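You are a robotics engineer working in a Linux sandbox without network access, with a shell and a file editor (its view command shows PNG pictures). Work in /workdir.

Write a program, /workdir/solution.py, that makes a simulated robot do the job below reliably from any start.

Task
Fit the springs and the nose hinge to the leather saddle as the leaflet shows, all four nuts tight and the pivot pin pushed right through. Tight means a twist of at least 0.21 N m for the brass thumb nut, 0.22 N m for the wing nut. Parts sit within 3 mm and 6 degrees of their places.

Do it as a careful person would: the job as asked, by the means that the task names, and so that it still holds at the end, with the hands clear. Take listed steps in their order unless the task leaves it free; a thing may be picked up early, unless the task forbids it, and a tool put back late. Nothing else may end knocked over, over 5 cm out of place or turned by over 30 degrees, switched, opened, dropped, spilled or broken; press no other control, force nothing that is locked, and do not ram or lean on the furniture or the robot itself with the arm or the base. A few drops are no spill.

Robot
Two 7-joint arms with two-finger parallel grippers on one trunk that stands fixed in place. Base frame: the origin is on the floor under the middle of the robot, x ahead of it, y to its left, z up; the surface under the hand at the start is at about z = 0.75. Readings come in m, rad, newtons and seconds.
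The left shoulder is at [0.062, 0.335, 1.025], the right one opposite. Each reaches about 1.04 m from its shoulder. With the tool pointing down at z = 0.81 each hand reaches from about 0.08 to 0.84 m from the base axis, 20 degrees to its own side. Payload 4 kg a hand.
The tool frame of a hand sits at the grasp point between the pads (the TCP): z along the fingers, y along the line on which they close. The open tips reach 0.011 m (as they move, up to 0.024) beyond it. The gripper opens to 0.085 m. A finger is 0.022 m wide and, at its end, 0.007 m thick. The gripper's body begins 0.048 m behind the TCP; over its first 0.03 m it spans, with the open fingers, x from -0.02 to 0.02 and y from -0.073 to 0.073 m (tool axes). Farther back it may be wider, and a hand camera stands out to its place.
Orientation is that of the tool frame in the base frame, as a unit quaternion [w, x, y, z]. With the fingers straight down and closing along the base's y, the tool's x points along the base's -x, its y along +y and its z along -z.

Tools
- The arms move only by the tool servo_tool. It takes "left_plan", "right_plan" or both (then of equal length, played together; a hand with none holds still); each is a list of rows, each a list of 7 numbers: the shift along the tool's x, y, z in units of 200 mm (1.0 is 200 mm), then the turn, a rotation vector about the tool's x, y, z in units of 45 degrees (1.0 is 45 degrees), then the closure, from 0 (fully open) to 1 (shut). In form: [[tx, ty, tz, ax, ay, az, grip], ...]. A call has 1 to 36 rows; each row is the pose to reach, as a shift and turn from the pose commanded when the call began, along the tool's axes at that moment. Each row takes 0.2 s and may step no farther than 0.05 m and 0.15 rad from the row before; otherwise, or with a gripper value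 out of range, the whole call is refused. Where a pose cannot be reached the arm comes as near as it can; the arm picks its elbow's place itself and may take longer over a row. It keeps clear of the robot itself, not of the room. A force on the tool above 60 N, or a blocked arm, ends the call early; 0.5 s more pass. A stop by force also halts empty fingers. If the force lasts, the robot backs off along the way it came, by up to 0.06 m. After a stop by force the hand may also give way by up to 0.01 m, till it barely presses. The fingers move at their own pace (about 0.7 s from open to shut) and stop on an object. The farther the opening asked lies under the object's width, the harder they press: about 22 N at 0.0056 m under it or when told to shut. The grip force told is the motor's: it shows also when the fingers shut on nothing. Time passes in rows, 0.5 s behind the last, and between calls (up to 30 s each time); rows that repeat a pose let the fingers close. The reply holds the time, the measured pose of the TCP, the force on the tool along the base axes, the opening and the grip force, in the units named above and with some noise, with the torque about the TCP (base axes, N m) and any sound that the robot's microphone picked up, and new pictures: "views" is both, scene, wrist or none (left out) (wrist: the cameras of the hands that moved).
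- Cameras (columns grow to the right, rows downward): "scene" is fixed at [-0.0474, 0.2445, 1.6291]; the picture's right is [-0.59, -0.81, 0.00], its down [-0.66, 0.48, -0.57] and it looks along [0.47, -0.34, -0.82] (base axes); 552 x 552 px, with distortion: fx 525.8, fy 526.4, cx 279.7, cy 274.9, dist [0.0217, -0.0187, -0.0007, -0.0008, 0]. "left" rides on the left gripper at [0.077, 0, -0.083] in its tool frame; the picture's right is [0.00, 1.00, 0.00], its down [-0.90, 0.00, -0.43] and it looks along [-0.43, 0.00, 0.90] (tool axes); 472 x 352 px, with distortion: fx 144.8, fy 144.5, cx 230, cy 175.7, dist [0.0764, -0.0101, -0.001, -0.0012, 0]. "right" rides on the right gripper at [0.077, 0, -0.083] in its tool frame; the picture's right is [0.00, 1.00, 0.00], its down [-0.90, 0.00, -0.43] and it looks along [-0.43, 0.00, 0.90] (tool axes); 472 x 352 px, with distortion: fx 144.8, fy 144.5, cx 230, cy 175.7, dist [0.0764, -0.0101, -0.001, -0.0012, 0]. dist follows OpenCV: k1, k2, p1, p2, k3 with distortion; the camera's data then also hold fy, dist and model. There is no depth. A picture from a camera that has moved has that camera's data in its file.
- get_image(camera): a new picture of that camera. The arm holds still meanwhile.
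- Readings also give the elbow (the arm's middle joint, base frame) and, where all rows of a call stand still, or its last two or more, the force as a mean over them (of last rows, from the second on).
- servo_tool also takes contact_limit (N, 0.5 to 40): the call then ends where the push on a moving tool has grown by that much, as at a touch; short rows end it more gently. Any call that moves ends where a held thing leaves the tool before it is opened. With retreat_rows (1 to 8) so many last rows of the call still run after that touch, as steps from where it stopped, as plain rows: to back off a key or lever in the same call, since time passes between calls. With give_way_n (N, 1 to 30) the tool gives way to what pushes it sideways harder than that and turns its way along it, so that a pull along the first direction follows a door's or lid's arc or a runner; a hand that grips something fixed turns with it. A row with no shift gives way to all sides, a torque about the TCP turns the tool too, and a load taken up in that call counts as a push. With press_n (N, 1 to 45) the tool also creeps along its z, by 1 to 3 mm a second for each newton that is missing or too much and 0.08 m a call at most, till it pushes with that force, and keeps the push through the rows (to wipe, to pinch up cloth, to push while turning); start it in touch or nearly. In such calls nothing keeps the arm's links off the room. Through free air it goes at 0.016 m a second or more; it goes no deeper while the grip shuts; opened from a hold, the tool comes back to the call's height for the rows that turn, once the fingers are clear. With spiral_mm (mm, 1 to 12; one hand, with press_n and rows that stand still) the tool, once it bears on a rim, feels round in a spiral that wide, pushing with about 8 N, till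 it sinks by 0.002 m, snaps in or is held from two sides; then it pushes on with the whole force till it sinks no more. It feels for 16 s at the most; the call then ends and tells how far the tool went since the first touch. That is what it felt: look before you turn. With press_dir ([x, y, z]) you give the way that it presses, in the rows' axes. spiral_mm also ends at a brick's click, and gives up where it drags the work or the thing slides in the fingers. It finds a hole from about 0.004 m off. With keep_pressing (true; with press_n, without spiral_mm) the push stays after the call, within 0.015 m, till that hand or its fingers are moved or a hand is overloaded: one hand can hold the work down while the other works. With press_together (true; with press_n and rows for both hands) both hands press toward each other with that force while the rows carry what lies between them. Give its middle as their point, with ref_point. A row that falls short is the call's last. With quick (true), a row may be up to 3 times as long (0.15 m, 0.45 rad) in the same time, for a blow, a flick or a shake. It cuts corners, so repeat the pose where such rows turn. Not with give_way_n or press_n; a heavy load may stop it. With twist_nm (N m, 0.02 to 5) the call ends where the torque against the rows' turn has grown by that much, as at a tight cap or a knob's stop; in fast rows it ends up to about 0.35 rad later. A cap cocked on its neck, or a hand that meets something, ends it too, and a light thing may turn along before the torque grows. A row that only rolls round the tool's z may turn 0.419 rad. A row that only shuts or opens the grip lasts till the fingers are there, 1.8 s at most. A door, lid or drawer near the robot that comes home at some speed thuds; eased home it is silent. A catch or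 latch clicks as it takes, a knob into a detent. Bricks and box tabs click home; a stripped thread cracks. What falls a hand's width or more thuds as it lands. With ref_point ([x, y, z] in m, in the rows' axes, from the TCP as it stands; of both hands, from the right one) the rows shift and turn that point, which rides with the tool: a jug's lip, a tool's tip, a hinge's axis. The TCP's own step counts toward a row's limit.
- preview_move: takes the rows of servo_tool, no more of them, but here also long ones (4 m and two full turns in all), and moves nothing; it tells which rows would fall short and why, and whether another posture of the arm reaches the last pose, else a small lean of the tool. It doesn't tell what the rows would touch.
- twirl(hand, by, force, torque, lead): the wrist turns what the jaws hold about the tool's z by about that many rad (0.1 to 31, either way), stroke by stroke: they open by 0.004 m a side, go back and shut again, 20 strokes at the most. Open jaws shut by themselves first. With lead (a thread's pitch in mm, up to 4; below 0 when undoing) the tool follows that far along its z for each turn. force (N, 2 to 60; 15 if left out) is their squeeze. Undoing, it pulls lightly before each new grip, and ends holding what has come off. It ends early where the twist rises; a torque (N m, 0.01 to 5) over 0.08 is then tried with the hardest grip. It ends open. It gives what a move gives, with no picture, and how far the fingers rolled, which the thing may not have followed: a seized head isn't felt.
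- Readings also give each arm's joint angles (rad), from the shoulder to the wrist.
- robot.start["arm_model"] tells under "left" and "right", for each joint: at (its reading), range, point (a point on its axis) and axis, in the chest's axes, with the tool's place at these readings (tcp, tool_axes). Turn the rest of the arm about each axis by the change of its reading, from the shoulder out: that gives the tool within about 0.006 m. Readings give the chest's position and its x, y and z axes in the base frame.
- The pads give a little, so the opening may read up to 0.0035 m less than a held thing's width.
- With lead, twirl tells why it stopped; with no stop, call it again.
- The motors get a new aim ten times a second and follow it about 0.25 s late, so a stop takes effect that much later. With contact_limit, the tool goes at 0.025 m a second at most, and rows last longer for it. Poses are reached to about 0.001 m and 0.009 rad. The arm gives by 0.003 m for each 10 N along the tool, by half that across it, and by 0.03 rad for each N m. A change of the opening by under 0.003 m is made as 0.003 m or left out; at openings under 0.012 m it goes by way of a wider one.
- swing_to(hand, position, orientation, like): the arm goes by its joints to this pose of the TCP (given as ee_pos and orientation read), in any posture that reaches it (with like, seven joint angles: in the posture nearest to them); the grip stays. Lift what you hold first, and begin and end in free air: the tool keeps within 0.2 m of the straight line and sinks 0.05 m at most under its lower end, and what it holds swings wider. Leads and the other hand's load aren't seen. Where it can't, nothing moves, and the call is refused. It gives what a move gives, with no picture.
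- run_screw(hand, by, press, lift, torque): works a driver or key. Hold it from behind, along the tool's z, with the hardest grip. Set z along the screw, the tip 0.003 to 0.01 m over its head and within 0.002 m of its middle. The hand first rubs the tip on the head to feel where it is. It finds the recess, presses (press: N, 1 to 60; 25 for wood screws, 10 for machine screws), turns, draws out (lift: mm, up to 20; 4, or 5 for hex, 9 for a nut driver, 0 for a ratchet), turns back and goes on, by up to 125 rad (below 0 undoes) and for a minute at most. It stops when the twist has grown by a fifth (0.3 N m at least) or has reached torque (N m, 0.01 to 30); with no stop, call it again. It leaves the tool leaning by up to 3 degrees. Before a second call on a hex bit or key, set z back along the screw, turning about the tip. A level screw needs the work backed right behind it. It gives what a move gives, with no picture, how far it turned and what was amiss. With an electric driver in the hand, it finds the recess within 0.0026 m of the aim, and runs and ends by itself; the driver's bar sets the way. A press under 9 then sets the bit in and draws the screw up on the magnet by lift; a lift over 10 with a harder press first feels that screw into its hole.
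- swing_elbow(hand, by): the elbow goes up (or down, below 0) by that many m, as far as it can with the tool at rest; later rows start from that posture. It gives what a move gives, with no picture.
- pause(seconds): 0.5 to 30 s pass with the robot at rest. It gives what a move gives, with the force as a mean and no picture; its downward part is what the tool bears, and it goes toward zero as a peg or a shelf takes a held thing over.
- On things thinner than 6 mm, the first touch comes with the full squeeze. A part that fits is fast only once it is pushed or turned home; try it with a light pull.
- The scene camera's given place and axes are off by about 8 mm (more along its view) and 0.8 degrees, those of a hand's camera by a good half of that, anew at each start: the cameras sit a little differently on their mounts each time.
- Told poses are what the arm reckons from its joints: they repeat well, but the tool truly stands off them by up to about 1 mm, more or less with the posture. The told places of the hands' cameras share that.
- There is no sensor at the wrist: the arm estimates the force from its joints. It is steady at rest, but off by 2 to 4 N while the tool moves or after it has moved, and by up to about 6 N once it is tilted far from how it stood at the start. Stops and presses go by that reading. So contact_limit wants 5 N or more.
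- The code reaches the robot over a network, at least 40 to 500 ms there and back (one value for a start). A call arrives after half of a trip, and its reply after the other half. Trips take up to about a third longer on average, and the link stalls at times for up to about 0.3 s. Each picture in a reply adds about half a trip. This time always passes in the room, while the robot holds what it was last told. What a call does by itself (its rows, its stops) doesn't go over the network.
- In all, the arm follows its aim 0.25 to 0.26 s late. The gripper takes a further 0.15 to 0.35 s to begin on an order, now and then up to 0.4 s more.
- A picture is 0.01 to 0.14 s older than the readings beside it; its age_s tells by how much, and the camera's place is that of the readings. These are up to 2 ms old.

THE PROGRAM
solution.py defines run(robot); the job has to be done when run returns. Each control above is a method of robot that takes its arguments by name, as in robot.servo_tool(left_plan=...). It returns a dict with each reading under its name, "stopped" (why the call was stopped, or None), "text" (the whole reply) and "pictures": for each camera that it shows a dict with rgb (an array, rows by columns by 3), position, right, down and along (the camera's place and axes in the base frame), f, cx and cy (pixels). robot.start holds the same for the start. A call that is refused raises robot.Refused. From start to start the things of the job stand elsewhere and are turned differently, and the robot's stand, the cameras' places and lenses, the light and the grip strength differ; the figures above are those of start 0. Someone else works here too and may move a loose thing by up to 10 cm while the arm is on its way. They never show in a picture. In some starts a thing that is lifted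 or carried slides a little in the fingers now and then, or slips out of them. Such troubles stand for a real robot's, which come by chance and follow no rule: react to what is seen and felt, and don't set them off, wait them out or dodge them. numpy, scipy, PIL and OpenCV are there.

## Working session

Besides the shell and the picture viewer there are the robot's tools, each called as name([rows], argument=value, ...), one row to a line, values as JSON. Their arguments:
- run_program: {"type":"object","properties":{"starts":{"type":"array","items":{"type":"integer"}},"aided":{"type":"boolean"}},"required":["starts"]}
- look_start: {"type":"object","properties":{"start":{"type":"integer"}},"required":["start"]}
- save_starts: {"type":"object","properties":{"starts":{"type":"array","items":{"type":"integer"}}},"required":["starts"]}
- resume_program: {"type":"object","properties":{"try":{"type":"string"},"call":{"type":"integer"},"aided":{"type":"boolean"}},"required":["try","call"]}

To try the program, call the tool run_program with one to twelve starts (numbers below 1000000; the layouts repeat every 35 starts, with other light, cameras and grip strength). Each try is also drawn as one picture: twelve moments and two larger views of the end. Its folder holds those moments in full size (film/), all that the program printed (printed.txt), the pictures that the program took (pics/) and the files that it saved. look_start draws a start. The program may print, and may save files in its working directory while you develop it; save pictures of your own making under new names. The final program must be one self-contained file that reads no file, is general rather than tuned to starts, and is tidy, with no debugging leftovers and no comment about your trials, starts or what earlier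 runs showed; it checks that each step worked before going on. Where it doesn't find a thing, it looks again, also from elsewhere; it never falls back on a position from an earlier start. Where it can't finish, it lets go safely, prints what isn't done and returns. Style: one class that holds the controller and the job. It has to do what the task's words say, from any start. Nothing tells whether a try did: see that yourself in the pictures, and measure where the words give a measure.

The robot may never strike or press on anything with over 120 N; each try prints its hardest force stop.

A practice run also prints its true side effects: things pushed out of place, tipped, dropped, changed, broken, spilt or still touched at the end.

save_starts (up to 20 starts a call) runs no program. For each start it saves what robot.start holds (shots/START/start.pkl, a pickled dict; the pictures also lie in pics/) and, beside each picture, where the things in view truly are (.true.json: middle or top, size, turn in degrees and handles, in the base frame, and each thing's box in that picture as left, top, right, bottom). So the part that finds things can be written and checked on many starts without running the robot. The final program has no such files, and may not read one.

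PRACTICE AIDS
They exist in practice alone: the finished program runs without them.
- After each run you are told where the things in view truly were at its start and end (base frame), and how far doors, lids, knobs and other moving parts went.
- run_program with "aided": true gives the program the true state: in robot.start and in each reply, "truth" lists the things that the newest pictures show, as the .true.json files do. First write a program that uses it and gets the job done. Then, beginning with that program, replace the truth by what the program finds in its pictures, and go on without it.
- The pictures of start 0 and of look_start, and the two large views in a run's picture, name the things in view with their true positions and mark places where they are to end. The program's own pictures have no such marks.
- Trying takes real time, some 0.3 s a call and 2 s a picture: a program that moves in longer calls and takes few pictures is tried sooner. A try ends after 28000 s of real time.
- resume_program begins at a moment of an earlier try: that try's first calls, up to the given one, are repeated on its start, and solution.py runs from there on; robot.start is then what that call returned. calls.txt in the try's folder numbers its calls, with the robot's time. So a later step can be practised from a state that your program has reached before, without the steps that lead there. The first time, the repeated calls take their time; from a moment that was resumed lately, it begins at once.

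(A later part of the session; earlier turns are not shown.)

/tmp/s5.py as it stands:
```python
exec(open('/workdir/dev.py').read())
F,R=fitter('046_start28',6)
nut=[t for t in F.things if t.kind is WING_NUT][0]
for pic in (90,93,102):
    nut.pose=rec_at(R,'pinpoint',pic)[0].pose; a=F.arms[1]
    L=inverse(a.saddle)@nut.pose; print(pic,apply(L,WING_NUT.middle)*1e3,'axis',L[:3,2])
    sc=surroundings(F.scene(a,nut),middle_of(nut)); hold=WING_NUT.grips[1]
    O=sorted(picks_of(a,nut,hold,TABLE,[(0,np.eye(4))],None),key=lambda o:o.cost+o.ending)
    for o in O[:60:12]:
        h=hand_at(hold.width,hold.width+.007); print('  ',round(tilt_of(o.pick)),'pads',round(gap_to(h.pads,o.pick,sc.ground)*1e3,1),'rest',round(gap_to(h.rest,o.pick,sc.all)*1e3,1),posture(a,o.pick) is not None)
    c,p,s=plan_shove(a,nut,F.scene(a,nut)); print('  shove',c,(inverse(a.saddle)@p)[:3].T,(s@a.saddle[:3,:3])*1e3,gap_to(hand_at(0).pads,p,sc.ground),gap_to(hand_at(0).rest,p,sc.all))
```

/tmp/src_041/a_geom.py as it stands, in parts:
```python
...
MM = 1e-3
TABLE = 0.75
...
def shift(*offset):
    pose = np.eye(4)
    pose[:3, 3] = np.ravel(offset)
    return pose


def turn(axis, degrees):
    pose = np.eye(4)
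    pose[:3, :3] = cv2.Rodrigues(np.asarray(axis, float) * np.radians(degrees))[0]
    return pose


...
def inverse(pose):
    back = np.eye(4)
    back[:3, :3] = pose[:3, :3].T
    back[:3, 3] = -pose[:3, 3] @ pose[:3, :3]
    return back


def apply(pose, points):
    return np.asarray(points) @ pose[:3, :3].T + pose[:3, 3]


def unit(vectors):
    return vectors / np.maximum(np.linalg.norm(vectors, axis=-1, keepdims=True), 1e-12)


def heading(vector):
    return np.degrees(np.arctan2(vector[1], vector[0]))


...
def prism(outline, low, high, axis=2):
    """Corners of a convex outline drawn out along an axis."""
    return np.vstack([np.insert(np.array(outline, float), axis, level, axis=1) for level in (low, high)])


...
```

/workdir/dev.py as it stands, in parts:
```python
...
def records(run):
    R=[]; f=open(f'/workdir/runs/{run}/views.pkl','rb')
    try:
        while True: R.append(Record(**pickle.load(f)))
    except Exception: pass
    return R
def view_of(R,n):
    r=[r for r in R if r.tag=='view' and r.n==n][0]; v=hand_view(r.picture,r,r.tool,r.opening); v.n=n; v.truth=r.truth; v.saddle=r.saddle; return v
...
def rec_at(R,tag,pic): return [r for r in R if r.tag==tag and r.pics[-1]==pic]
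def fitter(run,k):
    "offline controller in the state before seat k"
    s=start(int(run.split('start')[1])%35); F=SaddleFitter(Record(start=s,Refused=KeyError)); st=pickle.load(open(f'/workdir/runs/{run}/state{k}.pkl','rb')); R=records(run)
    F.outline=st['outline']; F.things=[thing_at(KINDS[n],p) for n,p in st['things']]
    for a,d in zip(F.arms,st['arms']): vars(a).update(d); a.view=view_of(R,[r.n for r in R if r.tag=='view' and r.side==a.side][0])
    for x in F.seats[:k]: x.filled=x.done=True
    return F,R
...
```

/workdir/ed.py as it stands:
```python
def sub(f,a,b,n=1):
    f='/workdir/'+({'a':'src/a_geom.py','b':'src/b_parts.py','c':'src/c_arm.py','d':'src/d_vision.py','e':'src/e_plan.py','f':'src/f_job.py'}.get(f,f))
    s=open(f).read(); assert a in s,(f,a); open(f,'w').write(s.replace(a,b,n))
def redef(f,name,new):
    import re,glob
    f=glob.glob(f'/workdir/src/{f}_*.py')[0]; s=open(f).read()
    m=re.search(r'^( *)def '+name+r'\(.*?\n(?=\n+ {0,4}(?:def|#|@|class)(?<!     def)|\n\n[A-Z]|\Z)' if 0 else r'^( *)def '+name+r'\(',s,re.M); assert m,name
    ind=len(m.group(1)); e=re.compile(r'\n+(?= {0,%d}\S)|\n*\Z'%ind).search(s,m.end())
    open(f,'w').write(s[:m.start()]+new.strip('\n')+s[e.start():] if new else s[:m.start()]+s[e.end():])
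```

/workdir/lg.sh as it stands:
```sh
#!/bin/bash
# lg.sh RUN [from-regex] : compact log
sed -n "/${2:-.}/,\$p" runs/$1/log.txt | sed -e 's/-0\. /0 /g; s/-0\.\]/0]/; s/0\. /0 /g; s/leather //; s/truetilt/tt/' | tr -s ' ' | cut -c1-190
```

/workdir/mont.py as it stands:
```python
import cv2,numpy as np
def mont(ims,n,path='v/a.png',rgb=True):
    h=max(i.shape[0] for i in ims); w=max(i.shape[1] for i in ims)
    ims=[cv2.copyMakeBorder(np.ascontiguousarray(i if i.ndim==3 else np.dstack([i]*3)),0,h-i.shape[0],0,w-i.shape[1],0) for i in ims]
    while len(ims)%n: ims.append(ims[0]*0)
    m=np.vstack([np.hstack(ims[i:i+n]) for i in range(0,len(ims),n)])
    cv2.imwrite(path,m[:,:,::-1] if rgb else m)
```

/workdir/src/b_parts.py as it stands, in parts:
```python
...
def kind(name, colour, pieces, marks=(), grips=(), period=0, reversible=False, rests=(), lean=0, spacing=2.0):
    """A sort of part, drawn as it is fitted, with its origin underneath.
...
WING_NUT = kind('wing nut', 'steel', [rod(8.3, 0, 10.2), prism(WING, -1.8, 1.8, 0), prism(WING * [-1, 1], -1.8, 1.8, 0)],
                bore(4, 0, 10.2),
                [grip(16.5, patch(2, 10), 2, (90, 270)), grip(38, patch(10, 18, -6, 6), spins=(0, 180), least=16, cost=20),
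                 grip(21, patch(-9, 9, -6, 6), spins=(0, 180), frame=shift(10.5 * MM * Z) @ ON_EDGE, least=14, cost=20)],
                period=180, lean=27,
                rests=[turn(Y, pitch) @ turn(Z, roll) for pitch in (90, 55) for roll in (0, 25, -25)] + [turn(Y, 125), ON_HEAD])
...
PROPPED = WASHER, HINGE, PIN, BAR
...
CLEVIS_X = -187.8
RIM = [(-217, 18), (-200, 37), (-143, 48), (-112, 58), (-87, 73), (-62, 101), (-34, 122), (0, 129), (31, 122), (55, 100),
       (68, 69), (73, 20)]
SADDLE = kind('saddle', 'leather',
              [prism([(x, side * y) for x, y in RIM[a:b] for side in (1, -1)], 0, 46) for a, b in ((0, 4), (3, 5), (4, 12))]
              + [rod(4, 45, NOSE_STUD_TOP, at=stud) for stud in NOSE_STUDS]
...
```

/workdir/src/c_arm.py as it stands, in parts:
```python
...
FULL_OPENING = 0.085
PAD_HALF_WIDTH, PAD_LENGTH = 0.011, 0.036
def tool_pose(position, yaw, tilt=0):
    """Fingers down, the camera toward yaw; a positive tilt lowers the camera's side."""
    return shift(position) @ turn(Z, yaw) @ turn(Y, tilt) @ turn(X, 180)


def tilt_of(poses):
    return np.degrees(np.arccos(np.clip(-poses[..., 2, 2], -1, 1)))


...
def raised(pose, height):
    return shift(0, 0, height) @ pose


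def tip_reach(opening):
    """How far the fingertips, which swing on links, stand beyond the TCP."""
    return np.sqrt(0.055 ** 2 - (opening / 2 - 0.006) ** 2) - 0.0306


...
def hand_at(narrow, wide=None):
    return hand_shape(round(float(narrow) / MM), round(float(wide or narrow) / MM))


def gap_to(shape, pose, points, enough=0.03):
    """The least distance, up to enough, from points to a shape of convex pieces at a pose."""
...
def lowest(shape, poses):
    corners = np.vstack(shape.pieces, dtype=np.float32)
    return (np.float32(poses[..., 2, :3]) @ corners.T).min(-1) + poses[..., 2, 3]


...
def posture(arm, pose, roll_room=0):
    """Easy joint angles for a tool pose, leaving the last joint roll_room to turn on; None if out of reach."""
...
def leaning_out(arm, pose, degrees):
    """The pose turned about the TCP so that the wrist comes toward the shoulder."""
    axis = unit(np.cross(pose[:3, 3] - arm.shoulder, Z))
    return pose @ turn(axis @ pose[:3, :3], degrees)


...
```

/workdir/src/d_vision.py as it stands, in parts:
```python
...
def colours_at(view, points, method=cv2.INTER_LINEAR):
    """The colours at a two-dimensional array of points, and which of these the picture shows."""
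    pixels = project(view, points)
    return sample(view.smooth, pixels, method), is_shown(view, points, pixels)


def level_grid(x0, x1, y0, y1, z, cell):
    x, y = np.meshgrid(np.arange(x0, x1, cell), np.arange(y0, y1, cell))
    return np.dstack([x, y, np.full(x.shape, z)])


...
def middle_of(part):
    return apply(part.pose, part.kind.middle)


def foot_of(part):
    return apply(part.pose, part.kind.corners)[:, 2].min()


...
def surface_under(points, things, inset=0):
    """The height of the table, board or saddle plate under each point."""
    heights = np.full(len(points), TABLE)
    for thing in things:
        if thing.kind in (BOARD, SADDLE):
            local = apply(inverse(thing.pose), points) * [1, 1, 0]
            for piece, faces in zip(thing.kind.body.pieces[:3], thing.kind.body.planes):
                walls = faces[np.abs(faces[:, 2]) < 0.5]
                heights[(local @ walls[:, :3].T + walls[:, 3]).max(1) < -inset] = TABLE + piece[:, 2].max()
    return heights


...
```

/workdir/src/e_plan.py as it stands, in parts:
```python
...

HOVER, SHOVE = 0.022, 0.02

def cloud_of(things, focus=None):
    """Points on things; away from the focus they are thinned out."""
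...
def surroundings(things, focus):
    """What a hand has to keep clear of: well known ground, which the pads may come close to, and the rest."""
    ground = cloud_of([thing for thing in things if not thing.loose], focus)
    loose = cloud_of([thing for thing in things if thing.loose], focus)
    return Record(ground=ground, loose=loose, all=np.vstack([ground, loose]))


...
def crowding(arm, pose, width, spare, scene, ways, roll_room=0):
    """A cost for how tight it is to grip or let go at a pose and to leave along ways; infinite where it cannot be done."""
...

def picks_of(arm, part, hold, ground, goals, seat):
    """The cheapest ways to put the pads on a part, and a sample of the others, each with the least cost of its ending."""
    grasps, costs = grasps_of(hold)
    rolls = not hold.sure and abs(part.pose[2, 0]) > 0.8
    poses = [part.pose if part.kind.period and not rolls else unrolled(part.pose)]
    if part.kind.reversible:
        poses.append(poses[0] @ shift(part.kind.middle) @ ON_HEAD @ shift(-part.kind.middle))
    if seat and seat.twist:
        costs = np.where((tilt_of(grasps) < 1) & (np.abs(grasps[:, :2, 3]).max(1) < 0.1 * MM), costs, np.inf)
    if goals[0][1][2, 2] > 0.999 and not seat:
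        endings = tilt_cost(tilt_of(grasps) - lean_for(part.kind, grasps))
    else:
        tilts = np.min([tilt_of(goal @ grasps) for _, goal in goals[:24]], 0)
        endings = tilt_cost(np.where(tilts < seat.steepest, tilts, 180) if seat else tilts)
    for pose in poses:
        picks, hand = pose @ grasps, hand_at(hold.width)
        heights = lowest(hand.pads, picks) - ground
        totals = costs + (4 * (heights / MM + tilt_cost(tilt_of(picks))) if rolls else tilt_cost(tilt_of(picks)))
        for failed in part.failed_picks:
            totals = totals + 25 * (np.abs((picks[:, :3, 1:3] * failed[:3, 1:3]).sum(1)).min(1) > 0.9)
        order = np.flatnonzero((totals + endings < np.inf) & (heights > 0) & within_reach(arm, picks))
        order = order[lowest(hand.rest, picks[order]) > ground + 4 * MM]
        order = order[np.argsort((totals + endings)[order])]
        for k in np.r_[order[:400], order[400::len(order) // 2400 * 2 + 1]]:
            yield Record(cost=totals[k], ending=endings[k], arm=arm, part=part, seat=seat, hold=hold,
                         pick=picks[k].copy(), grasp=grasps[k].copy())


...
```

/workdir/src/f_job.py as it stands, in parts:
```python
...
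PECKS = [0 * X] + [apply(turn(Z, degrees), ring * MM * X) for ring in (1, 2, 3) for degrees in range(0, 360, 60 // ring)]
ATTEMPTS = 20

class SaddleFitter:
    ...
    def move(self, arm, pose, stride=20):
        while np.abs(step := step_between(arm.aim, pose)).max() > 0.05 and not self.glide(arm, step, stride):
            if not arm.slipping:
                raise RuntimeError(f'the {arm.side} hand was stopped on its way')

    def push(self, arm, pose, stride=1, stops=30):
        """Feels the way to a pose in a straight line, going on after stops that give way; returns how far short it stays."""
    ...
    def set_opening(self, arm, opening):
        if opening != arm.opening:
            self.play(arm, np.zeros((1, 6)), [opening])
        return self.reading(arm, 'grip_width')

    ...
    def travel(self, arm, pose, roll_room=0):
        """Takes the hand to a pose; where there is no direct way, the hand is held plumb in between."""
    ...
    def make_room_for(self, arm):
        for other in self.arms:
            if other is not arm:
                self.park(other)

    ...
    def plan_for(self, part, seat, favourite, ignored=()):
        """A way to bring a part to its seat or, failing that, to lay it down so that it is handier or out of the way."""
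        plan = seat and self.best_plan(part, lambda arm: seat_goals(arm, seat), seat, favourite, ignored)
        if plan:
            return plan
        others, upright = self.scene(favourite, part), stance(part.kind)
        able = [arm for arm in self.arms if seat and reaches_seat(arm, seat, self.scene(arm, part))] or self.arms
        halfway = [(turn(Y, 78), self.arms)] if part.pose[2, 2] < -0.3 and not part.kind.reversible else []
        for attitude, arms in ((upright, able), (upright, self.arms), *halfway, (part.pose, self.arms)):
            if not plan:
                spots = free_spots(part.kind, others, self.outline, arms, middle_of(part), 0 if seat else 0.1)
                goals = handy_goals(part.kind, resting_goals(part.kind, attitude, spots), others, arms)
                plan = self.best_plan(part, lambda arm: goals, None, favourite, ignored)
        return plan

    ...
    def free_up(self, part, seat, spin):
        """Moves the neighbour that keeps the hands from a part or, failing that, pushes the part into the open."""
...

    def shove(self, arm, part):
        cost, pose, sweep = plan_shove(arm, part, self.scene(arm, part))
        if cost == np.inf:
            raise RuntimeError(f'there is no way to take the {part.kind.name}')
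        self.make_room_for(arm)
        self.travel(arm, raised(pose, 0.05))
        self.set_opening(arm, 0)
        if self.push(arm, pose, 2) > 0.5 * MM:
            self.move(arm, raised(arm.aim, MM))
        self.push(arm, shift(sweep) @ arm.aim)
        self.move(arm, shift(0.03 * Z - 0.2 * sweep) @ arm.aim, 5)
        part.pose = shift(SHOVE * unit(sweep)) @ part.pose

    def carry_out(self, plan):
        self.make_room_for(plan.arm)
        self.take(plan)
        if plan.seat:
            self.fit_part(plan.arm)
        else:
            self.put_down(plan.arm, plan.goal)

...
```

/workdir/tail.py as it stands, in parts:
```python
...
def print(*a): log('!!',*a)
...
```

```bash
cd /workdir; cat > /tmp/s6.py <<'E'
exec(open('/workdir/dev.py').read())
F,R=fitter('046_start28',6)
ns=[r.n for r in R if r.tag=='view']
vs=[view_of(R,n) for n in ns[3:7]+ns[10:14]+ns[14:125:2]]
ims=[]
for z in (8,18,28,38,44):
    g=level_grid(-.24,.1,-.15,.15,z*MM,MM); cnt=0
    for v in vs:
        c,sh=colours_at(v,apply(v.saddle,g)); green=(c[...,1]>1.08*c[...,0])&(c[...,1]>40)&sh; cnt=cnt+green
    im=np.uint8(np.dstack([255-np.minimum(cnt,3)*60]*3)); 
    pts=np.array([(x,y) for x,y in RIM]+[(x,-y) for x,y in RIM[::-1]])+[240,150]
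    inside=cv2.fillPoly(np.zeros(im.shape[:2],np.uint8),[np.int32(pts)],1); d=cv2.distanceTransform(1-inside,cv2.DIST_L2,5)-cv2.distanceTransform(inside,cv2.DIST_L2,5)
    n,lab=cv2.connectedComponents(cv2.morphologyEx(np.uint8(cnt<2),cv2.MORPH_OPEN,np.ones((9,9)))); body=np.uint8(lab==lab[150,200]); edge=(body-cv2.erode(body,np.ones((3,3))))>0
    print(z,np.percentile(d[edge],[10,30,50,70,90]))
    cv2.polylines(im,[np.int32(pts)],True,(255,0,0)); ims.append(im)
mont(ims,3)
E
python3 /tmp/s6.py; sed -n 1,57p src/c_arm.py; grep -n "def leaning_out" -A8 src/c_arm.py; grep -n "def tool_pose" -A6 src/*.py
```

```text
8 [-4.   -2.06  3.2  11.65 25.77]
18 [-1.    1.4   5.   10.   21.77]
28 [ 1.4   2.8   5.2   8.1  11.98]
38 [2.   3.6  5.   6.2  8.57]
44 [ 1.    2.    2.8   4.2  15.07]
# ---------------------------------------------------------------- arms and hands

SIDES = {'left': 1, 'right': -1}
FULL_OPENING = 0.085
PAD_HALF_WIDTH, PAD_LENGTH = 0.011, 0.036


def tool_pose(position, yaw, tilt=0):
    """Fingers down, the camera toward yaw; a positive tilt lowers the camera's side."""
    return shift(position) @ turn(Z, yaw) @ turn(Y, tilt) @ turn(X, 180)


def tilt_of(poses):
    return np.degrees(np.arccos(np.clip(-poses[..., 2, 2], -1, 1)))


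def plumb(pose):
    """The tool pose, turned the shortest way till the fingers point down."""
    return pose @ turn(unit(np.cross(pose[:3, 2], -Z)) @ pose[:3, :3], tilt_of(pose))


def rolled_like(pose, other):
    """A tool pose, turned about its own axis to the bearing of another."""
    return pose @ turn(Z, heading((inverse(pose) @ other)[:, 0]))


def raised(pose, height):
    return shift(0, 0, height) @ pose


def tip_reach(opening):
    """How far the fingertips, which swing on links, stand beyond the TCP."""
    return np.sqrt(0.055 ** 2 - (opening / 2 - 0.006) ** 2) - 0.0306


@functools.cache
def hand_shape(narrow, wide):
    """The room that a hand and its wrist take while the opening (whole mm) goes from narrow to wide."""
    def finger(opening):
        y, z = opening / 2, tip_reach(opening * MM) / MM
        return [prism([(y, z), (y + 7.5, z), (y + 14, z - 37), (y, z - 37)], -11, 11, 0),
                prism([(y, z - 30), (y + 13, z - 28), (y + 31, z - 47), (y + 31, z - 58), (y, z - 52)], -14, 14, 0),
                prism([(y + 1, z - 39), (y + 14, z - 39), (y + 31, z - 51), (60 + y / 5, -60 - y * 0.7), (38, -90), (7, -80)],
                      -20, 20, 0)]

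    links = [np.vstack(pair) for pair in zip(finger(narrow), finger(wide))]
    camera = apply(shift(77, 0, -83) @ turn(Y, -25), prism(plate(-15, 15, -18, 18), -32, 1))
    pieces = [link * [1, side, 1] for link in links for side in (1, -1)] + [
        prism(plate(-34, 34, -42, 42, 8, 8), -100, -60), camera, rod(47, -355, -100)[::2],
        prism(plate(0, 70, -47, 47), -185, -135), prism(plate(-56, 0, -16, 16), -130, -90)]
    hulls = [ConvexHull(np.unique(piece, axis=0) * MM) for piece in pieces]
    corners = [hull.points[hull.vertices] for hull in hulls]
    planes = [np.unique(hull.equations.round(6), axis=0) for hull in hulls]
    return Record(**{name: Record(pieces=corners[which], planes=planes[which])
                     for name, which in (('pads', slice(2)), ('rest', slice(2, None)), ('in_view', slice(7)))})


147:def leaning_out(arm, pose, degrees):
148-    """The pose turned about the TCP so that the wrist comes toward the shoulder."""
149-    axis = unit(np.cross(pose[:3, 3] - arm.shoulder, Z))
150-    return pose @ turn(axis @ pose[:3, :3], degrees)
151-
152-
153-def reachable(arm, pose, roll_room=0):
154-    """The pose, leaned and drawn toward or away from the shoulder as little as lets the arm take it; else None."""
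155-    outward = unit(span_to(arm, pose) * [1, 1, 0])
src/c_arm.py:8:def tool_pose(position, yaw, tilt=0):
src/c_arm.py-9-    """Fingers down, the camera toward yaw; a positive tilt lowers the camera's side."""
src/c_arm.py-10-    return shift(position) @ turn(Z, yaw) @ turn(Y, tilt) @ turn(X, 180)
src/c_arm.py-11-
src/c_arm.py-12-
src/c_arm.py-13-def tilt_of(poses):
src/c_arm.py-14-    return np.degrees(np.arccos(np.clip(-poses[..., 2, 2], -1, 1)))
```

View /workdir/v/a.png

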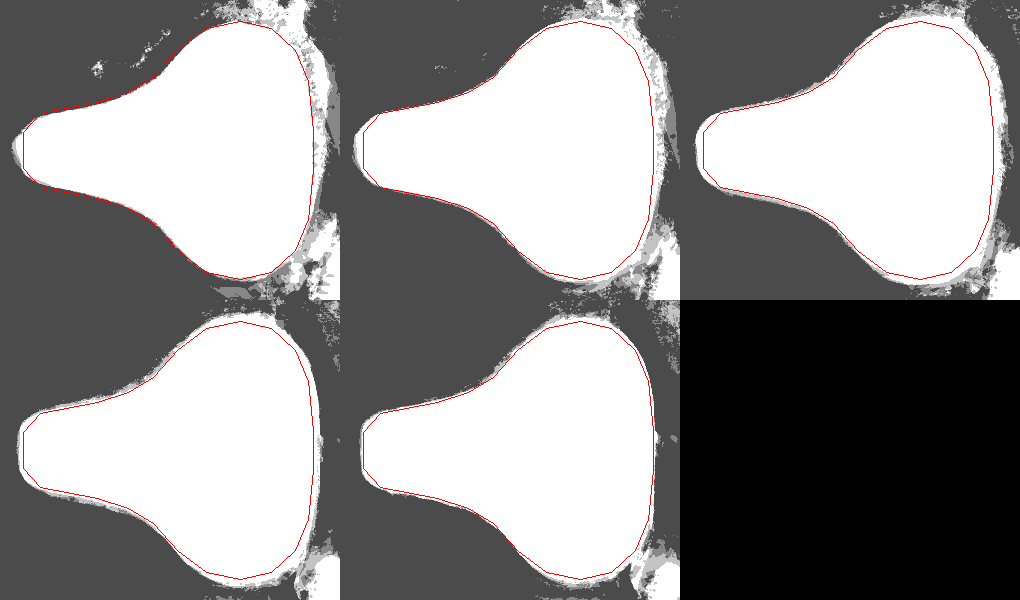

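```bash
cd /workdir; cp -r src /tmp/src_046; cat > e1.py <<'E'
from ed import *
sub('b','''RIM = [(-217, 18), (-200, 37), (-143, 48), (-112, 58), (-87, 73), (-62, 101), (-34, 122), (0, 129), (31, 122), (55, 100),
       (68, 69), (73, 20)]''','''RIM = [(-221, 21), (-202, 41), (-144, 52), (-114, 62), (-90, 76), (-65, 104), (-36, 126), (0, 134), (33, 126), (59, 103),
       (72, 70), (77, 20)]''')
sub('e',"HOVER, SHOVE = 0.022, 0.02","HOVER, SHOVE = 0.022, 0.03")
redef('e','plan_shove','''def open_ways(part, scene, outline):
    """The level directions in which a part can be pushed without leaving an outline, each with the room it then has."""
    skin = cloud_of([part])[1:]
    standing = cKDTree(scene.all[scene.all[:, 2] > foot_of(part) + 3 * MM, :2])
    for bearing in range(0, 360, 15):
        steps = np.outer(np.linspace(0, SHOVE, 5), apply(turn(Z, bearing), X))
        gaps = np.array([standing.query((skin + step)[:, :2])[0] for step in steps])
        insets = [cv2.pointPolygonTest(outline, tuple((middle_of(part) + step)[:2]), True) for step in steps]
        if gaps.min() > min(gaps[0].min(), 5 * MM) - MM and insets[-1] > min(insets[0], 0.03):
            yield unit(steps[-1]), gaps[-1].mean()


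def plan_shove(arm, part, others, outline):
    """A cost, a tool pose and a shift with which the shut fingertips push or rake a part into the open."""
    middle, hand = middle_of(part), hand_at(0)
    skin, scene, options = cloud_of([part], middle)[1:], surroundings(others, middle), []
    heights = np.arange(foot_of(part), skin[:, 2].max() - 2 * MM, 2 * MM)[1:10]
    for (way, room), yaw, rake, lean in itertools.product(open_ways(part, scene, outline), range(0, 360, 90), (0, 20), (0, 10, 20)):
        pose = leaning_out(arm, shift(middle) @ turn(np.cross(Z, way), rake) @ tool_pose(0 * Z, heading(way) + yaw), lean)
        pose = pose @ shift(-tip_reach(0) * Z)
        cost = lean + 0.3 * rake - room / MM + 25 * times_failed(part, pose[None])[0]
        options += [(cost + height / MM, raised(pose, height - lowest(hand.pads, pose)), way) for height in heights]
    best = np.inf, None, None
    for cost, over, way in sorted(options, key=first):
        if cost < best[0]:
            poses = (shift(-back * way) @ over for back in itertools.count(((middle - skin) @ way).max() + 6 * MM, 2 * MM))
            pose = next(each for each in poses if gap_to(hand.in_view, each, skin, 5 * MM) > 3.5 * MM)
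            sweep = (SHOVE + 5 * MM) * way
            best = min(best, (cost + crowding(arm, pose, 0, 0, scene, [0.05 * Z, sweep, 0.7 * sweep]), pose, sweep), key=first)
    return best
''')
sub('e','''        for failed in part.failed_picks:
            totals = totals + 25 * (np.abs((picks[:, :3, 1:3] * failed[:3, 1:3]).sum(1)).min(1) > 0.9)
''','''        totals = totals + 25 * times_failed(part, picks)
''')
sub('e','def picks_of(','''def times_failed(part, poses):
    """How often a hand that was turned like each of the poses has failed at a part."""
    return sum((np.abs((poses[:, :3, 1:3] * failed[:3, 1:3]).sum(1)).min(1) > 0.9 for failed in part.failed_picks),
               np.zeros(len(poses)))


def picks_of(''')
redef('f','shove','''    def shove(self, arm, part):
        cost, pose, sweep = plan_shove(arm, part, self.scene(arm, part), self.outline)
        if cost == np.inf:
            raise RuntimeError(f'there is no way to take the {part.kind.name}')
        self.make_room_for(arm)
        self.travel(arm, raised(pose, 0.065))
        self.set_opening(arm, 0)
        short = self.push(arm, pose, 2, stops=3)
        if short > 5 * MM:
            part.failed_picks.append(pose)
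            raise RuntimeError(f'the fingers met something beside the {part.kind.name}')
        if short > 0.5 * MM:
            self.move(arm, raised(arm.aim, MM))
        short = self.push(arm, shift(sweep) @ arm.aim, stops=6)
        self.move(arm, shift(0.03 * Z - 0.1 * sweep) @ arm.aim, 5)
        part.pose = shift(max(SHOVE - short, 0) * unit(sweep)) @ part.pose
''')
sub('f','''        if plan:
            self.carry_out(plan)
        else:
            self.free_up(part, seat, spin)''','''        stubborn = len(part.failed_picks) >= 2 and part.kind not in PROPPED
        if plan and not (stubborn and part.tries % 2):
            self.carry_out(plan)
        else:
            self.free_up(part, seat, spin)''')
sub('f','ATTEMPTS = 20','ATTEMPTS = 26')
E
python3 e1.py; grep -n "def shove" -B2 -A20 src/f_job.py | head -30; sed -i 's/c,p,s=plan_shove(a,nut,F.scene(a,nut));/t=time.time(); c,p,s=plan_shove(a,nut,F.scene(a,nut),F.outline); print(time.time()-t,c); p is None or /; s/O\[:60:12\]/O[:0]/' /tmp/s5.py; python3 /tmp/s5.py
```

```text
371-        self.shove(arm, part)
372-
373:    def shove(self, arm, part):
374-        cost, pose, sweep = plan_shove(arm, part, self.scene(arm, part), self.outline)
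375-        if cost == np.inf:
376-            raise RuntimeError(f'there is no way to take the {part.kind.name}')
377-        self.make_room_for(arm)
378-        self.travel(arm, raised(pose, 0.065))
379-        self.set_opening(arm, 0)
380-        short = self.push(arm, pose, 2, stops=3)
381-        if short > 5 * MM:
382-            part.failed_picks.append(pose)
383-            raise RuntimeError(f'the fingers met something beside the {part.kind.name}')
384-        if short > 0.5 * MM:
385-            self.move(arm, raised(arm.aim, MM))
386-        short = self.push(arm, shift(sweep) @ arm.aim, stops=6)
387-        self.move(arm, shift(0.03 * Z - 0.1 * sweep) @ arm.aim, 5)
388-        part.pose = shift(max(SHOVE - short, 0) * unit(sweep)) @ part.pose
389-
390-    def carry_out(self, plan):
391-        self.make_room_for(plan.arm)
392-        self.take(plan)
393-        if plan.seat:
90 [-112.4   -93.2     7.63] axis [-0.12  0.82 -0.55]
4.037604331970215 750.8298844698365
  shove 750.8298844698365 [[-0.71 -0.71 -0.  ]
 [-0.67  0.66  0.34]
 [-0.24  0.24 -0.94]
 [-0.12 -0.08  0.04]] [ 24.81 -24.68   0.  ] 0.004746209504046039 0.004491508550000762
93 [-142.21  -67.73    6.67] axis [-0.16  0.81 -0.56]
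11.902904510498047 791.0905101601213
  shove 791.0905101601213 [[ 0.96 -0.03  0.28]
 [ 0.03 -0.98 -0.19]
 [ 0.28  0.19 -0.94]
 [-0.17 -0.07  0.04]] [35.    0.09  0.  ] 0.008118339431994505 0.012817135603607067
102 [-124.68  -79.15    8.3 ] axis [-0.46  0.89  0.  ]
7.632648706436157 765.7695827875677
  shove 765.7695827875677 [[ 0.25  0.96  0.13]
 [ 0.96 -0.26  0.12]
 [ 0.15  0.09 -0.98]
 [-0.16 -0.07  0.03]] [33.83 -8.97  0.  ] 0.006706839654021603 0.002855564848434789
```

```bash
cd /workdir; cat > e1.py <<'E'
from ed import *
redef('e','plan_shove','''def plan_shove(arm, part, others, outline):
    """A cost, a tool pose and a shift with which the shut fingertips push or rake a part into the open."""
    middle, hand = middle_of(part), hand_at(0)
    skin, scene, options = cloud_of([part], middle)[1:], surroundings(others, middle), []
    heights = [height for height in foot_of(part) + np.array([2, 6, 12]) * MM if height < skin[:, 2].max() - 2 * MM]
    for way, room in open_ways(part, scene, outline):
        across = np.cross(Z, way)
        for aside, yaw, rake, lean in itertools.product((0, 9, -9), range(0, 360, 90), (0, 20), (0, 10, 20)):
            tips = shift(middle + aside * MM * across) @ turn(across, rake) @ tool_pose(0 * Z, heading(way) + yaw)
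            pose = leaning_out(arm, tips, lean) @ shift(-tip_reach(0) * Z)
            cost = 0.5 * (abs(aside) + lean) + 0.3 * rake - 2 * room / MM + 25 * times_failed(part, pose[None])[0]
            options += [(cost + height / MM, raised(pose, height - lowest(hand.pads, pose)), way) for height in heights]
    best = np.inf, None, None
    for cost, over, way in sorted(options, key=first):
        if cost < best[0] - 10:
            poses = (shift(-back * way) @ over for back in itertools.count(((middle - skin) @ way).max() + 6 * MM, 2 * MM))
            pose = next(each for each in poses if gap_to(hand.in_view, each, skin, 5 * MM) > 3.5 * MM)
            sweep = (SHOVE + 5 * MM) * way
            best = min(best, (cost + crowding(arm, pose, 0, 0, scene, [0.05 * Z, sweep, 0.7 * sweep]), pose, sweep), key=first)
    return best
''')
E
python3 e1.py;  python3 /tmp/s5.py; cat build.sh; ./build.sh dev 7 046_start28 6; sed -n '468,477p' runs/046_start28/calls.txt
```

```text
90 [-112.4   -93.2     7.63] axis [-0.12  0.82 -0.55]
2.492542028427124 706.3832624818699
  shove 706.3832624818699 [[-0.97 -0.26  0.  ]
 [-0.25  0.91  0.34]
 [-0.09  0.33 -0.94]
 [-0.12 -0.08  0.03]] [  9.15 -33.78   0.  ] 0.004998978093339445 0.0034533268470779777
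93 [-142.21  -67.73    6.67] axis [-0.16  0.81 -0.56]
3.720423936843872 745.1139795138831
  shove 745.1139795138831 [[ 0.25  0.96  0.13]
 [ 0.96 -0.26  0.11]
 [ 0.14  0.1  -0.98]
 [-0.18 -0.07  0.03]] [33.83 -8.97  0.  ] 0.008490650522812598 0.0047905137771431135
102 [-124.68  -79.15    8.3 ] axis [-0.46  0.89  0.  ]
3.92802357673645 734.3238680746341
  shove 734.3238680746341 [[-0.03  0.98  0.18]
 [ 0.96 -0.02  0.29]
 [ 0.29  0.18 -0.94]
 [-0.11 -0.09  0.04]] [-35.    -0.09   0.  ] 0.0037946774836512005 0.005623717089687613
#!/bin/bash
# ./build.sh -> final; ./build.sh dev [STOP]; ./build.sh dev STOP RUN SEAT -> resume state
cd /workdir; cat src/*.py > solution.py
[ "$1" = dev ] || exit 0
cat tail.py >> solution.py; echo "STOP=${2:-99}" >> solution.py
if [ -n "$3" ]; then echo "STATE='$(base64 -w0 runs/$3/state$4.pkl)'" >> solution.py
python3 -c "
import pickle; s=pickle.load(open('runs/$3/state$4.pkl','rb')); print('calls',s['calls'],'clock',s['clock'])
print([l for l in open('runs/$3/calls.txt') if str(s['clock']) in l][:4])"
else echo "STATE=None" >> solution.py; fi
calls 364 clock 788.5
['364 788.5 s servo_tool\n']
468 1005.0 s swing_to
469 1006.1 s servo_tool
470 1007.8 s servo_tool
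471 1008.0 s get_image
472 1010.2 s servo_tool
473 1011.1 s servo_tool
474 1011.3 s get_image
475 1013.3 s servo_tool
476 1014.2 s servo_tool
477 1014.4 s get_image
```

resume_program(try="046_start28", call=477, aided=true)

```text
start 28: the program ran to its end; ended at 2206 s after 496 calls; force stops 0; side effects: none; picture: runs/047_start28/film.png
truly, at the start (base frame, m): coil spring middle [0.648, 0.12, 0.769], turned 11.0 degrees; spring cup middle [0.386, 0.332, 0.767], turned -31.0 degrees; thick leather washer middle [0.44, 0.27, 0.77], turned -90.0 degrees; coil spring middle [0.657, 0.213, 0.784], turned 90.0 degrees; spring cup middle [0.652, 0.461, 0.757], turned -78.0 degrees; thick leather washer middle [0.44, 0.205, 0.77], turned -90.0 degrees; spring cross bar middle [0.374, -0.42, 0.774], turned 101.0 degrees; thick leather washer middle [0.375, 0.27, 0.77], turned -90.0 degrees; hinge spacer middle [0.543, 0.174, 0.765], turned -118.0 degrees; thick leather washer middle [0.375, 0.205, 0.77], turned -90.0 degrees; hinge spacer middle [0.309, 0.188, 0.755], turned 124.0 degrees; nose hinge middle [0.454, -0.325, 0.782], turned -115.0 degrees; pivot block middle [0.56, -0.411, 0.787], turned -26.0 degrees; pivot pin middle [0.599, -0.332, 0.78], turned -115.0 degrees; brass thumb nut middle [0.575, 0.347, 0.767], turned -90.0 degrees; brass thumb nut middle [0.507, 0.347, 0.767], turned -90.0 degrees
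truly, at the end (base frame, m): coil spring middle [0.648, 0.12, 0.769], turned 11.0 degrees; spring cup middle [0.386, 0.332, 0.767], turned -31.0 degrees; thick leather washer middle [0.44, 0.27, 0.77], turned -90.0 degrees; coil spring middle [0.657, 0.213, 0.784], turned 90.0 degrees; spring cup middle [0.652, 0.461, 0.757], turned -78.0 degrees; thick leather washer middle [0.476, -0.021, 0.799], turned -111.0 degrees; spring cross bar middle [0.375, -0.422, 0.774], turned 99.0 degrees; hinge spacer middle [0.476, -0.02, 0.807], turned -113.0 degrees; nose hinge middle [0.421, -0.02, 0.827], turned -91.0 degrees; pivot block middle [0.563, -0.423, 0.787], turned -28.0 degrees; pivot pin middle [0.606, -0.346, 0.78], turned -115.0 degrees; brass thumb nut middle [0.575, 0.347, 0.767], turned -90.0 degrees; brass thumb nut middle [0.507, 0.347, 0.767], turned -90.0 degrees; wing nut middle [0.373, -0.064, 0.758], turned -30.0 degrees; wing nut middle [0.42, -0.02, 0.828], turned 24.0 degrees; leaflet middle [0.819, -0.002, 0.883], turned -82.0 degrees
```

```bash
cd /workdir; ./lg.sh 047_start28 | grep -v "saddle\|SHOVE" | cut -c1-120 | head -90
```

```text
2 0 survey 18 [array([554.7, -19.3]), array([553.3, -21. ])] real 747
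2 0 SEAT 6 wing nut on the rear nose stud real 747
3 1017 !! wing nut on the rear nose stud: the right hand did not get where it was sent.
13 1031 pinpoint wing nut 0.04 [ 502.6 -237.6 774.2] tilt 56 roll -17 pic 5
13 1031 !! wing nut on the rear nose stud: the wing nut is no longer where it was.
32 1062 pinpoint wing nut 0.40 [409.8 -91. 758. ] tilt 124 roll 2 pic 11
36 1088 push shove short -0.3 calls 1 [ 0.6 0.1 -0.1]
38 1097 push shove short 0.5 calls 2 [-0.1 2.2 0.4]
50 1117 pinpoint wing nut 0.35 [390.6 -75.8 757.8] tilt 123 roll -3 pic 14
54 1142 push shove short 0.2 calls 1 [ 0.1 -0.4 0.7]
55 1149 push shove short -0.7 calls 1 [-0.1 0.8 1.5]
67 1171 pinpoint wing nut 0.15 [369.4 -68.2 760.5] tilt 0 roll 0 pic 17
67 1171 !! wing nut on the rear nose stud: the wing nut is no longer where it was.
86 1199 pinpoint wing nut 0.23 [370.9 -64.6 758.9] tilt 102 roll -9 pic 23
86 1199 !! wing nut on the rear nose stud: there is no way to take the wing nut.
96 1226 pinpoint wing nut 0.28 [371.3 -64. 758.3] tilt 97 roll -19 pic 26
96 1226 !! wing nut on the rear nose stud: there is no way to take the wing nut.
106 1256 pinpoint wing nut 0.27 [370.5 -64.6 759.1] tilt 101 roll -5 pic 29
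106 1256 !! wing nut on the rear nose stud: there is no way to take the wing nut.
116 1283 pinpoint wing nut 0.25 [371. -63.8 759.7] tilt 98 roll -5 pic 32
116 1283 !! wing nut on the rear nose stud: there is no way to take the wing nut.
126 1311 pinpoint wing nut 0.19 [371. -62.6 758.3] tilt 90 roll -0 pic 35
126 1311 !! wing nut on the rear nose stud: the wing nut is no longer where it was.
136 1324 !! wing nut on the rear nose stud: the wing nut is nowhere near its last place.
191 1473 pinpoint wing nut 0.15 [646.7 115.9 758.3] tilt 90 roll 0 pic 55
191 1473 !! wing nut on the rear nose stud: the wing nut is no longer where it was.
202 1486 !! wing nut on the rear nose stud: the wing nut is nowhere near its last place.
255 1625 pinpoint wing nut 0.17 [650 120.1 758.3] tilt 90 roll -0 pic 75
255 1625 !! wing nut on the rear nose stud: the wing nut is no longer where it was.
266 1639 !! wing nut on the rear nose stud: the wing nut is nowhere near its last place.
322 1783 pinpoint wing nut 0.19 [641.7 142.8 764.4] tilt 55 roll 17 pic 95
322 1783 !! wing nut on the rear nose stud: the wing nut is no longer where it was.
332 1797 !! wing nut on the rear nose stud: the wing nut is nowhere near its last place.
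386 1934 pinpoint wing nut 0.16 [654.7 99.7 760.5] tilt 0 roll -0 pic 115
386 1934 !! wing nut on the rear nose stud: the wing nut is no longer where it was.
396 1947 !! wing nut on the rear nose stud: the wing nut is nowhere near its last place.
494 2202 pinpoint wing nut 0.19 [657.8 103.5 758.3] tilt 90 roll -0 pic 149
494 2202 !! wing nut on the rear nose stud: the wing nut is no longer where it was.
495 2204 !! Giving up: the wing nut on the rear nose stud could not be fitted.
496 2206 !! Not done: wing nut on the rear nose stud, pivot block in the clevis, pivot pin through the clevis, spring on
496 2206 END real 1940
```

```bash
cd /workdir; cat > e1.py <<'E'
from ed import *
sub('e',"HOVER, SHOVE = 0.022, 0.03","HOVER, SHOVE = 0.022, 0.036")
redef('e','plan_shove','''def plan_shove(arm, part, others, outline):
    """How the fingertips can bring a part into the open: shut and from behind, or astride it with a tug."""
    middle, shut = middle_of(part), hand_at(0)
    skin, scene, options = cloud_of([part], middle)[1:], surroundings(others, middle), []
    heights = [height for height in foot_of(part) + np.array([2, 6, 12]) * MM if height < skin[:, 2].max() - 2 * MM]
    for way, room in open_ways(part, scene, outline):
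        across = np.cross(Z, way)
        astride = 2 * np.abs((skin - middle) @ across).max() + 8 * MM
        for yaw, rake, lean in itertools.product(range(0, 360, 90), (0, 20, 45), (0, 10, 20)):
            tips = shift(middle) @ turn(across, rake) @ tool_pose(0 * Z, heading(way) + yaw)
            pose = leaning_out(arm, tips, lean) @ shift(-tip_reach(0) * Z)
            cost = 0.5 * lean + 0.2 * rake - 2 * room / MM + 25 * times_failed(part, pose[None])[0]
            openings = [astride, 0] if yaw % 180 == lean == 0 and astride < FULL_OPENING else [0]
            options += [(cost + (height - TABLE) / MM, raised(pose, height - lowest(shut.pads, pose)), opening, way)
                        for height in heights for opening in openings]
    best = Record(cost=np.inf)
    for cost, over, opening, way in sorted(options, key=first):
        if cost < best.cost - 10:
            least = -PAD_HALF_WIDTH * over[:3, 2] @ way if opening else ((middle - skin) @ way).max() + 6 * MM
            poses = (shift(-back * way) @ over for back in itertools.count(least, 2 * MM))
            pose = next(each for each in poses if opening or gap_to(shut.in_view, each, skin, 5 * MM) > 3.5 * MM)
            sweep = (SHOVE + (0 if opening else 5 * MM)) * way
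            cost += crowding(arm, pose, 0, opening, scene, [-0.06 * pose[:3, 2], sweep, sweep + 0.03 * Z])
            if cost < best.cost:
                best = Record(cost=cost, arm=arm, pose=pose, opening=opening, sweep=sweep)
    return best if best.cost < np.inf else None
''')
redef('f','shove','''    def shove(self, arm, part):
        plan = plan_shove(arm, part, self.scene(arm, part), self.outline)
        if not plan:
            raise RuntimeError(f'there is no way to take the {part.kind.name}')
        self.make_room_for(arm)
        self.travel(arm, plan.pose @ shift(-0.06 * Z))
        self.set_opening(arm, plan.opening)
        short = self.push(arm, plan.pose, 2, stops=3)
        if short > 5 * MM:
            part.failed_picks.append(plan.pose)
            self.move(arm, plan.pose @ shift(-0.06 * Z), 10)
            raise RuntimeError(f'the fingers met something beside the {part.kind.name}')
        self.set_opening(arm, 0)
        if short > 0.5 * MM or plan.opening:
            self.move(arm, raised(arm.aim, MM))
        short = self.push(arm, shift(plan.sweep) @ arm.aim, stops=6)
        self.set_opening(arm, plan.opening)
        self.move(arm, shift(0.03 * Z - 0.1 * plan.sweep) @ arm.aim, 5)
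        part.pose = shift(max(SHOVE - short, 0) * unit(plan.sweep)) @ part.pose
''')
sub('b','''              [prism([(x, side * y) for x, y in RIM[a:b] for side in (1, -1)], 0, 46) for a, b in ((0, 4), (3, 5), (4, 12))]''',
'''              [np.vstack([prism([(x, side * (y - undercut)) for x, y in RIM[a:b] for side in (1, -1)], low, 46)
                          for low, undercut in ((0, 14), (26, 0))]) for a, b in ((0, 4), (3, 5), (4, 12))]''')
sub('d',"walls = faces[np.abs(faces[:, 2]) < 0.5]","walls = faces[np.abs(faces[:, 2]) < 0.05]")
E
python3 e1.py; cat > /tmp/s5.py <<'E'
exec(open('/workdir/dev.py').read())
F,R=fitter('046_start28',6); R2=records('047_start28')
nut=[t for t in F.things if t.kind is WING_NUT][0]
for RR,pic in ((R,90),(R,93),(R,102),(R2,14),(R2,26)):
    nut.pose=rec_at(RR,'pinpoint',pic)[0].pose; a=F.arms[1]
    L=inverse(a.saddle)@nut.pose; print(pic,apply(L,WING_NUT.middle)*1e3,'axis',L[:3,2])
    t=time.time(); p=plan_shove(a,nut,F.scene(a,nut),F.outline); print('  %.0fs'%(time.time()-t), p and (round(p.cost),round(p.opening*1e3),round(tilt_of(p.pose)),(p.sweep@a.saddle[:3,:3])*1e3))
print(surface_under(apply(a.saddle,np.array([[-.1,.06,0],[-.1,.075,0],[0,0,0],[-.2,0,0]])),F.scene(a)))
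E
python3 /tmp/s5.py; grep -n "^def solid" -A45 src/a_geom.py
```

```text
90 [-112.4   -93.2     7.63] axis [-0.12  0.82 -0.55]
  1s (-47, 42, 20, array([-25.39, -25.52,   0.  ]))
93 [-142.21  -67.73    6.67] axis [-0.16  0.81 -0.56]
  5s (16, 0, 20, array([ 39.63, -10.51,   0.  ]))
102 [-124.68  -79.15    8.3 ] axis [-0.46  0.89  0.  ]
  4s (2, 0, 20, array([ 39.63, -10.51,   0.  ]))
14 [-162.65  -55.27    7.79] axis [ 0.02  0.84 -0.55]
  8s None
26 [-181.93  -43.46    8.25] axis [ 0.58  0.8  -0.13]
  7s None
[0.8  0.75 0.8  0.8 ]
126:def solid(pieces, marks=(), spacing=2.0):
127-    """A body made of convex pieces, with samples of its edges.
128-
129-    Marks are samples of lines on its faces: a point, a run, a normal and how squarely that has to face the eye.
130-    """
131-    hulls = [ConvexHull(np.unique(piece, axis=0)) for piece in pieces]
132-    planes = [np.unique(hull.equations.round(6), axis=0) for hull in hulls]
133-    samples = []
134-    for hull in hulls:
135-        others = [faces for faces, other in zip(planes, hulls) if other is not hull]
136-        for i, neighbours in enumerate(hull.neighbors):
137-            for k, j in enumerate(neighbours):
138-                near, far = hull.equations[i, :3], hull.equations[j, :3]
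139-                if j < i or near @ far > 0.9999:
140-                    continue
141-                a, b = hull.points[np.delete(hull.simplices[i], k)]
142-                count = max(1, round(np.linalg.norm(b - a) / spacing))
143-                for point in a + np.outer((np.arange(count) + 0.5) / count, b - a):
144-                    if all((faces[:, :3] @ point + faces[:, 3]).max() > 0.05 for faces in others):
145-                        samples.append((point, (b - a) / count, near, far))
146-    marked = np.arange(len(samples) + len(marks)) >= len(samples)
147-    facing = np.r_[np.zeros(len(samples)), [mark[3] for mark in marks]]
148-    samples += [(point, run, normal, normal) for point, run, normal, _ in marks]
149-    points, runs, near, far = np.array(samples, float).transpose(1, 0, 2)
150-    return Record(pieces=[hull.points[hull.vertices] * MM for hull in hulls],
151-                  planes=[faces * [1, 1, 1, MM] for faces in planes],
152-                  skin=np.vstack([scattered(hull, 1 + spacing / 2) for hull in hulls]) * MM,
153-                  points=points * MM, runs=runs * MM, near=near, far=far, facing=facing, marked=marked,
154-                  sharp=marked | ((near * far).sum(1) < 0.6))
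155-
156-
157-def first_hit(faces, starts, ways):
158-    """How far rays go before they meet a convex piece; infinite where they miss it."""
159-    height = starts @ faces[:, :3].T + faces[:, 3] + 0.03 * MM
160-    rate = ways @ faces[:, :3].T
161-    crossing = -height / np.where(rate == 0, 1e-12, rate)
162-    enters = np.maximum(np.where(rate < 0, crossing, 0).max(1), 0)
163-    return np.where(enters < np.where(rate >= 0, crossing, np.inf).min(1), enters, np.inf)
164-
165-
166-def visible_edges(body, eye, up=None):
167-    """Indices of the edge samples that are seen from the eye; given the way up, of those round the faces that glint."""
168-    rays = unit(eye - body.points)
169-    near, far = (rays * body.near).sum(1), (rays * body.far).sum(1)
170-    if up is not None:
171-        near, far = (np.where(body.marked | (2 * facing * (normals @ up) > rays @ up), facing, 0)
```

```bash
cd /workdir; cat > /tmp/s7.py <<'E'
exec(open('/workdir/dev.py').read())
F,R=fitter('046_start28',6); R2=records('047_start28')
nut=[t for t in F.things if t.kind is WING_NUT][0]
for RR,pic in ((R,93),(R2,14)):
    nut.pose=rec_at(RR,'pinpoint',pic)[0].pose; a=F.arms[1]; m=middle_of(nut); sc=surroundings(F.scene(a,nut),m); skin=cloud_of([nut],m)[1:]
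    for way,room in open_ways(nut,sc,F.outline):
        out=[]
        if way[1]>-.6: continue
        for rake in (20,45,60):
            across=np.cross(Z,way); w=2*np.abs((skin-m)@across).max()+.008
            p=shift(m)@turn(across,rake)@tool_pose(0*Z,heading(way)+180)@shift(-tip_reach(0)*Z); p=raised(p,foot_of(nut)+.002-lowest(hand_at(0).pads,p)); p=shift(-.011*np.sin(np.radians(rake))*way)@p
            h=hand_at(0,w); out.append((rake,round((lowest(h.pads,p)-TABLE)*1e3,1),round(gap_to(h.pads,raised(p,.004),sc.ground)*1e3),round(gap_to(h.rest,p,sc.all)*1e3),posture(a,p) is not None))
        print(pic,round(heading(way)),round(room*1e3),round(w*1e3),*[tuple(map(float,o)) for o in out])
E
python3 /tmp/s7.py
```

```text
93 -135 45 42 (20.0, 1.2, -8.0, -8.0, 1.0) (45.0, 1.2, -7.0, -2.0, 0.0) (60.0, 1.2, -7.0, 2.0, 0.0)
93 -120 48 46 (20.0, 1.2, -4.0, -3.0, 1.0) (45.0, 1.2, -4.0, 5.0, 0.0) (60.0, 1.2, -4.0, 9.0, 0.0)
93 -105 47 48 (20.0, 1.2, 1.0, 3.0, 1.0) (45.0, 1.2, 0.0, 9.0, 1.0) (60.0, 1.2, -1.0, 8.0, 1.0)
93 -90 45 48 (20.0, 1.2, -3.0, -4.0, 1.0) (45.0, 1.2, -4.0, 4.0, 1.0) (60.0, 1.2, -4.0, 7.0, 1.0)
93 -75 43 47 (20.0, 1.2, -8.0, -9.0, 1.0) (45.0, 1.2, -6.0, -4.0, 1.0) (60.0, 1.2, -6.0, -2.0, 1.0)
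93 -60 38 48 (20.0, 1.2, -11.0, -12.0, 1.0) (45.0, 1.2, -10.0, -12.0, 1.0) (60.0, 1.2, -9.0, -13.0, 1.0)
93 -45 30 47 (20.0, 1.2, -11.0, -13.0, 1.0) (45.0, 1.2, -11.0, -14.0, 1.0) (60.0, 1.2, -10.0, -19.0, 1.0)
14 -135 38 45 (20.0, 1.7, -11.0, -14.0, 1.0) (45.0, 1.7, -10.0, -7.0, 0.0) (60.0, 1.7, -11.0, -3.0, 0.0)
14 -120 42 47 (20.0, 1.7, -11.0, -8.0, 1.0) (45.0, 1.7, -9.0, -1.0, 0.0) (60.0, 1.7, -9.0, 3.0, 0.0)
14 -105 43 48 (20.0, 1.7, -5.0, -2.0, 1.0) (45.0, 1.7, -6.0, 5.0, 0.0) (60.0, 1.7, -6.0, 10.0, 0.0)
14 -90 42 46 (20.0, 1.7, -9.0, -7.0, 1.0) (45.0, 1.7, -8.0, 1.0, 1.0) (60.0, 1.7, -8.0, 5.0, 1.0)
14 -75 39 48 (20.0, 1.7, -11.0, -13.0, 1.0) (45.0, 1.7, -10.0, -5.0, 1.0) (60.0, 1.7, -10.0, -3.0, 1.0)
14 -60 33 48 (20.0, 1.7, -10.0, -13.0, 1.0) (45.0, 1.7, -11.0, -12.0, 1.0) (60.0, 1.7, -11.0, -10.0, 1.0)
14 -45 26 46 (20.0, 1.7, -9.0, -13.0, 1.0) (45.0, 1.7, -11.0, -15.0, 1.0) (60.0, 1.7, -11.0, -20.0, 1.0)
```

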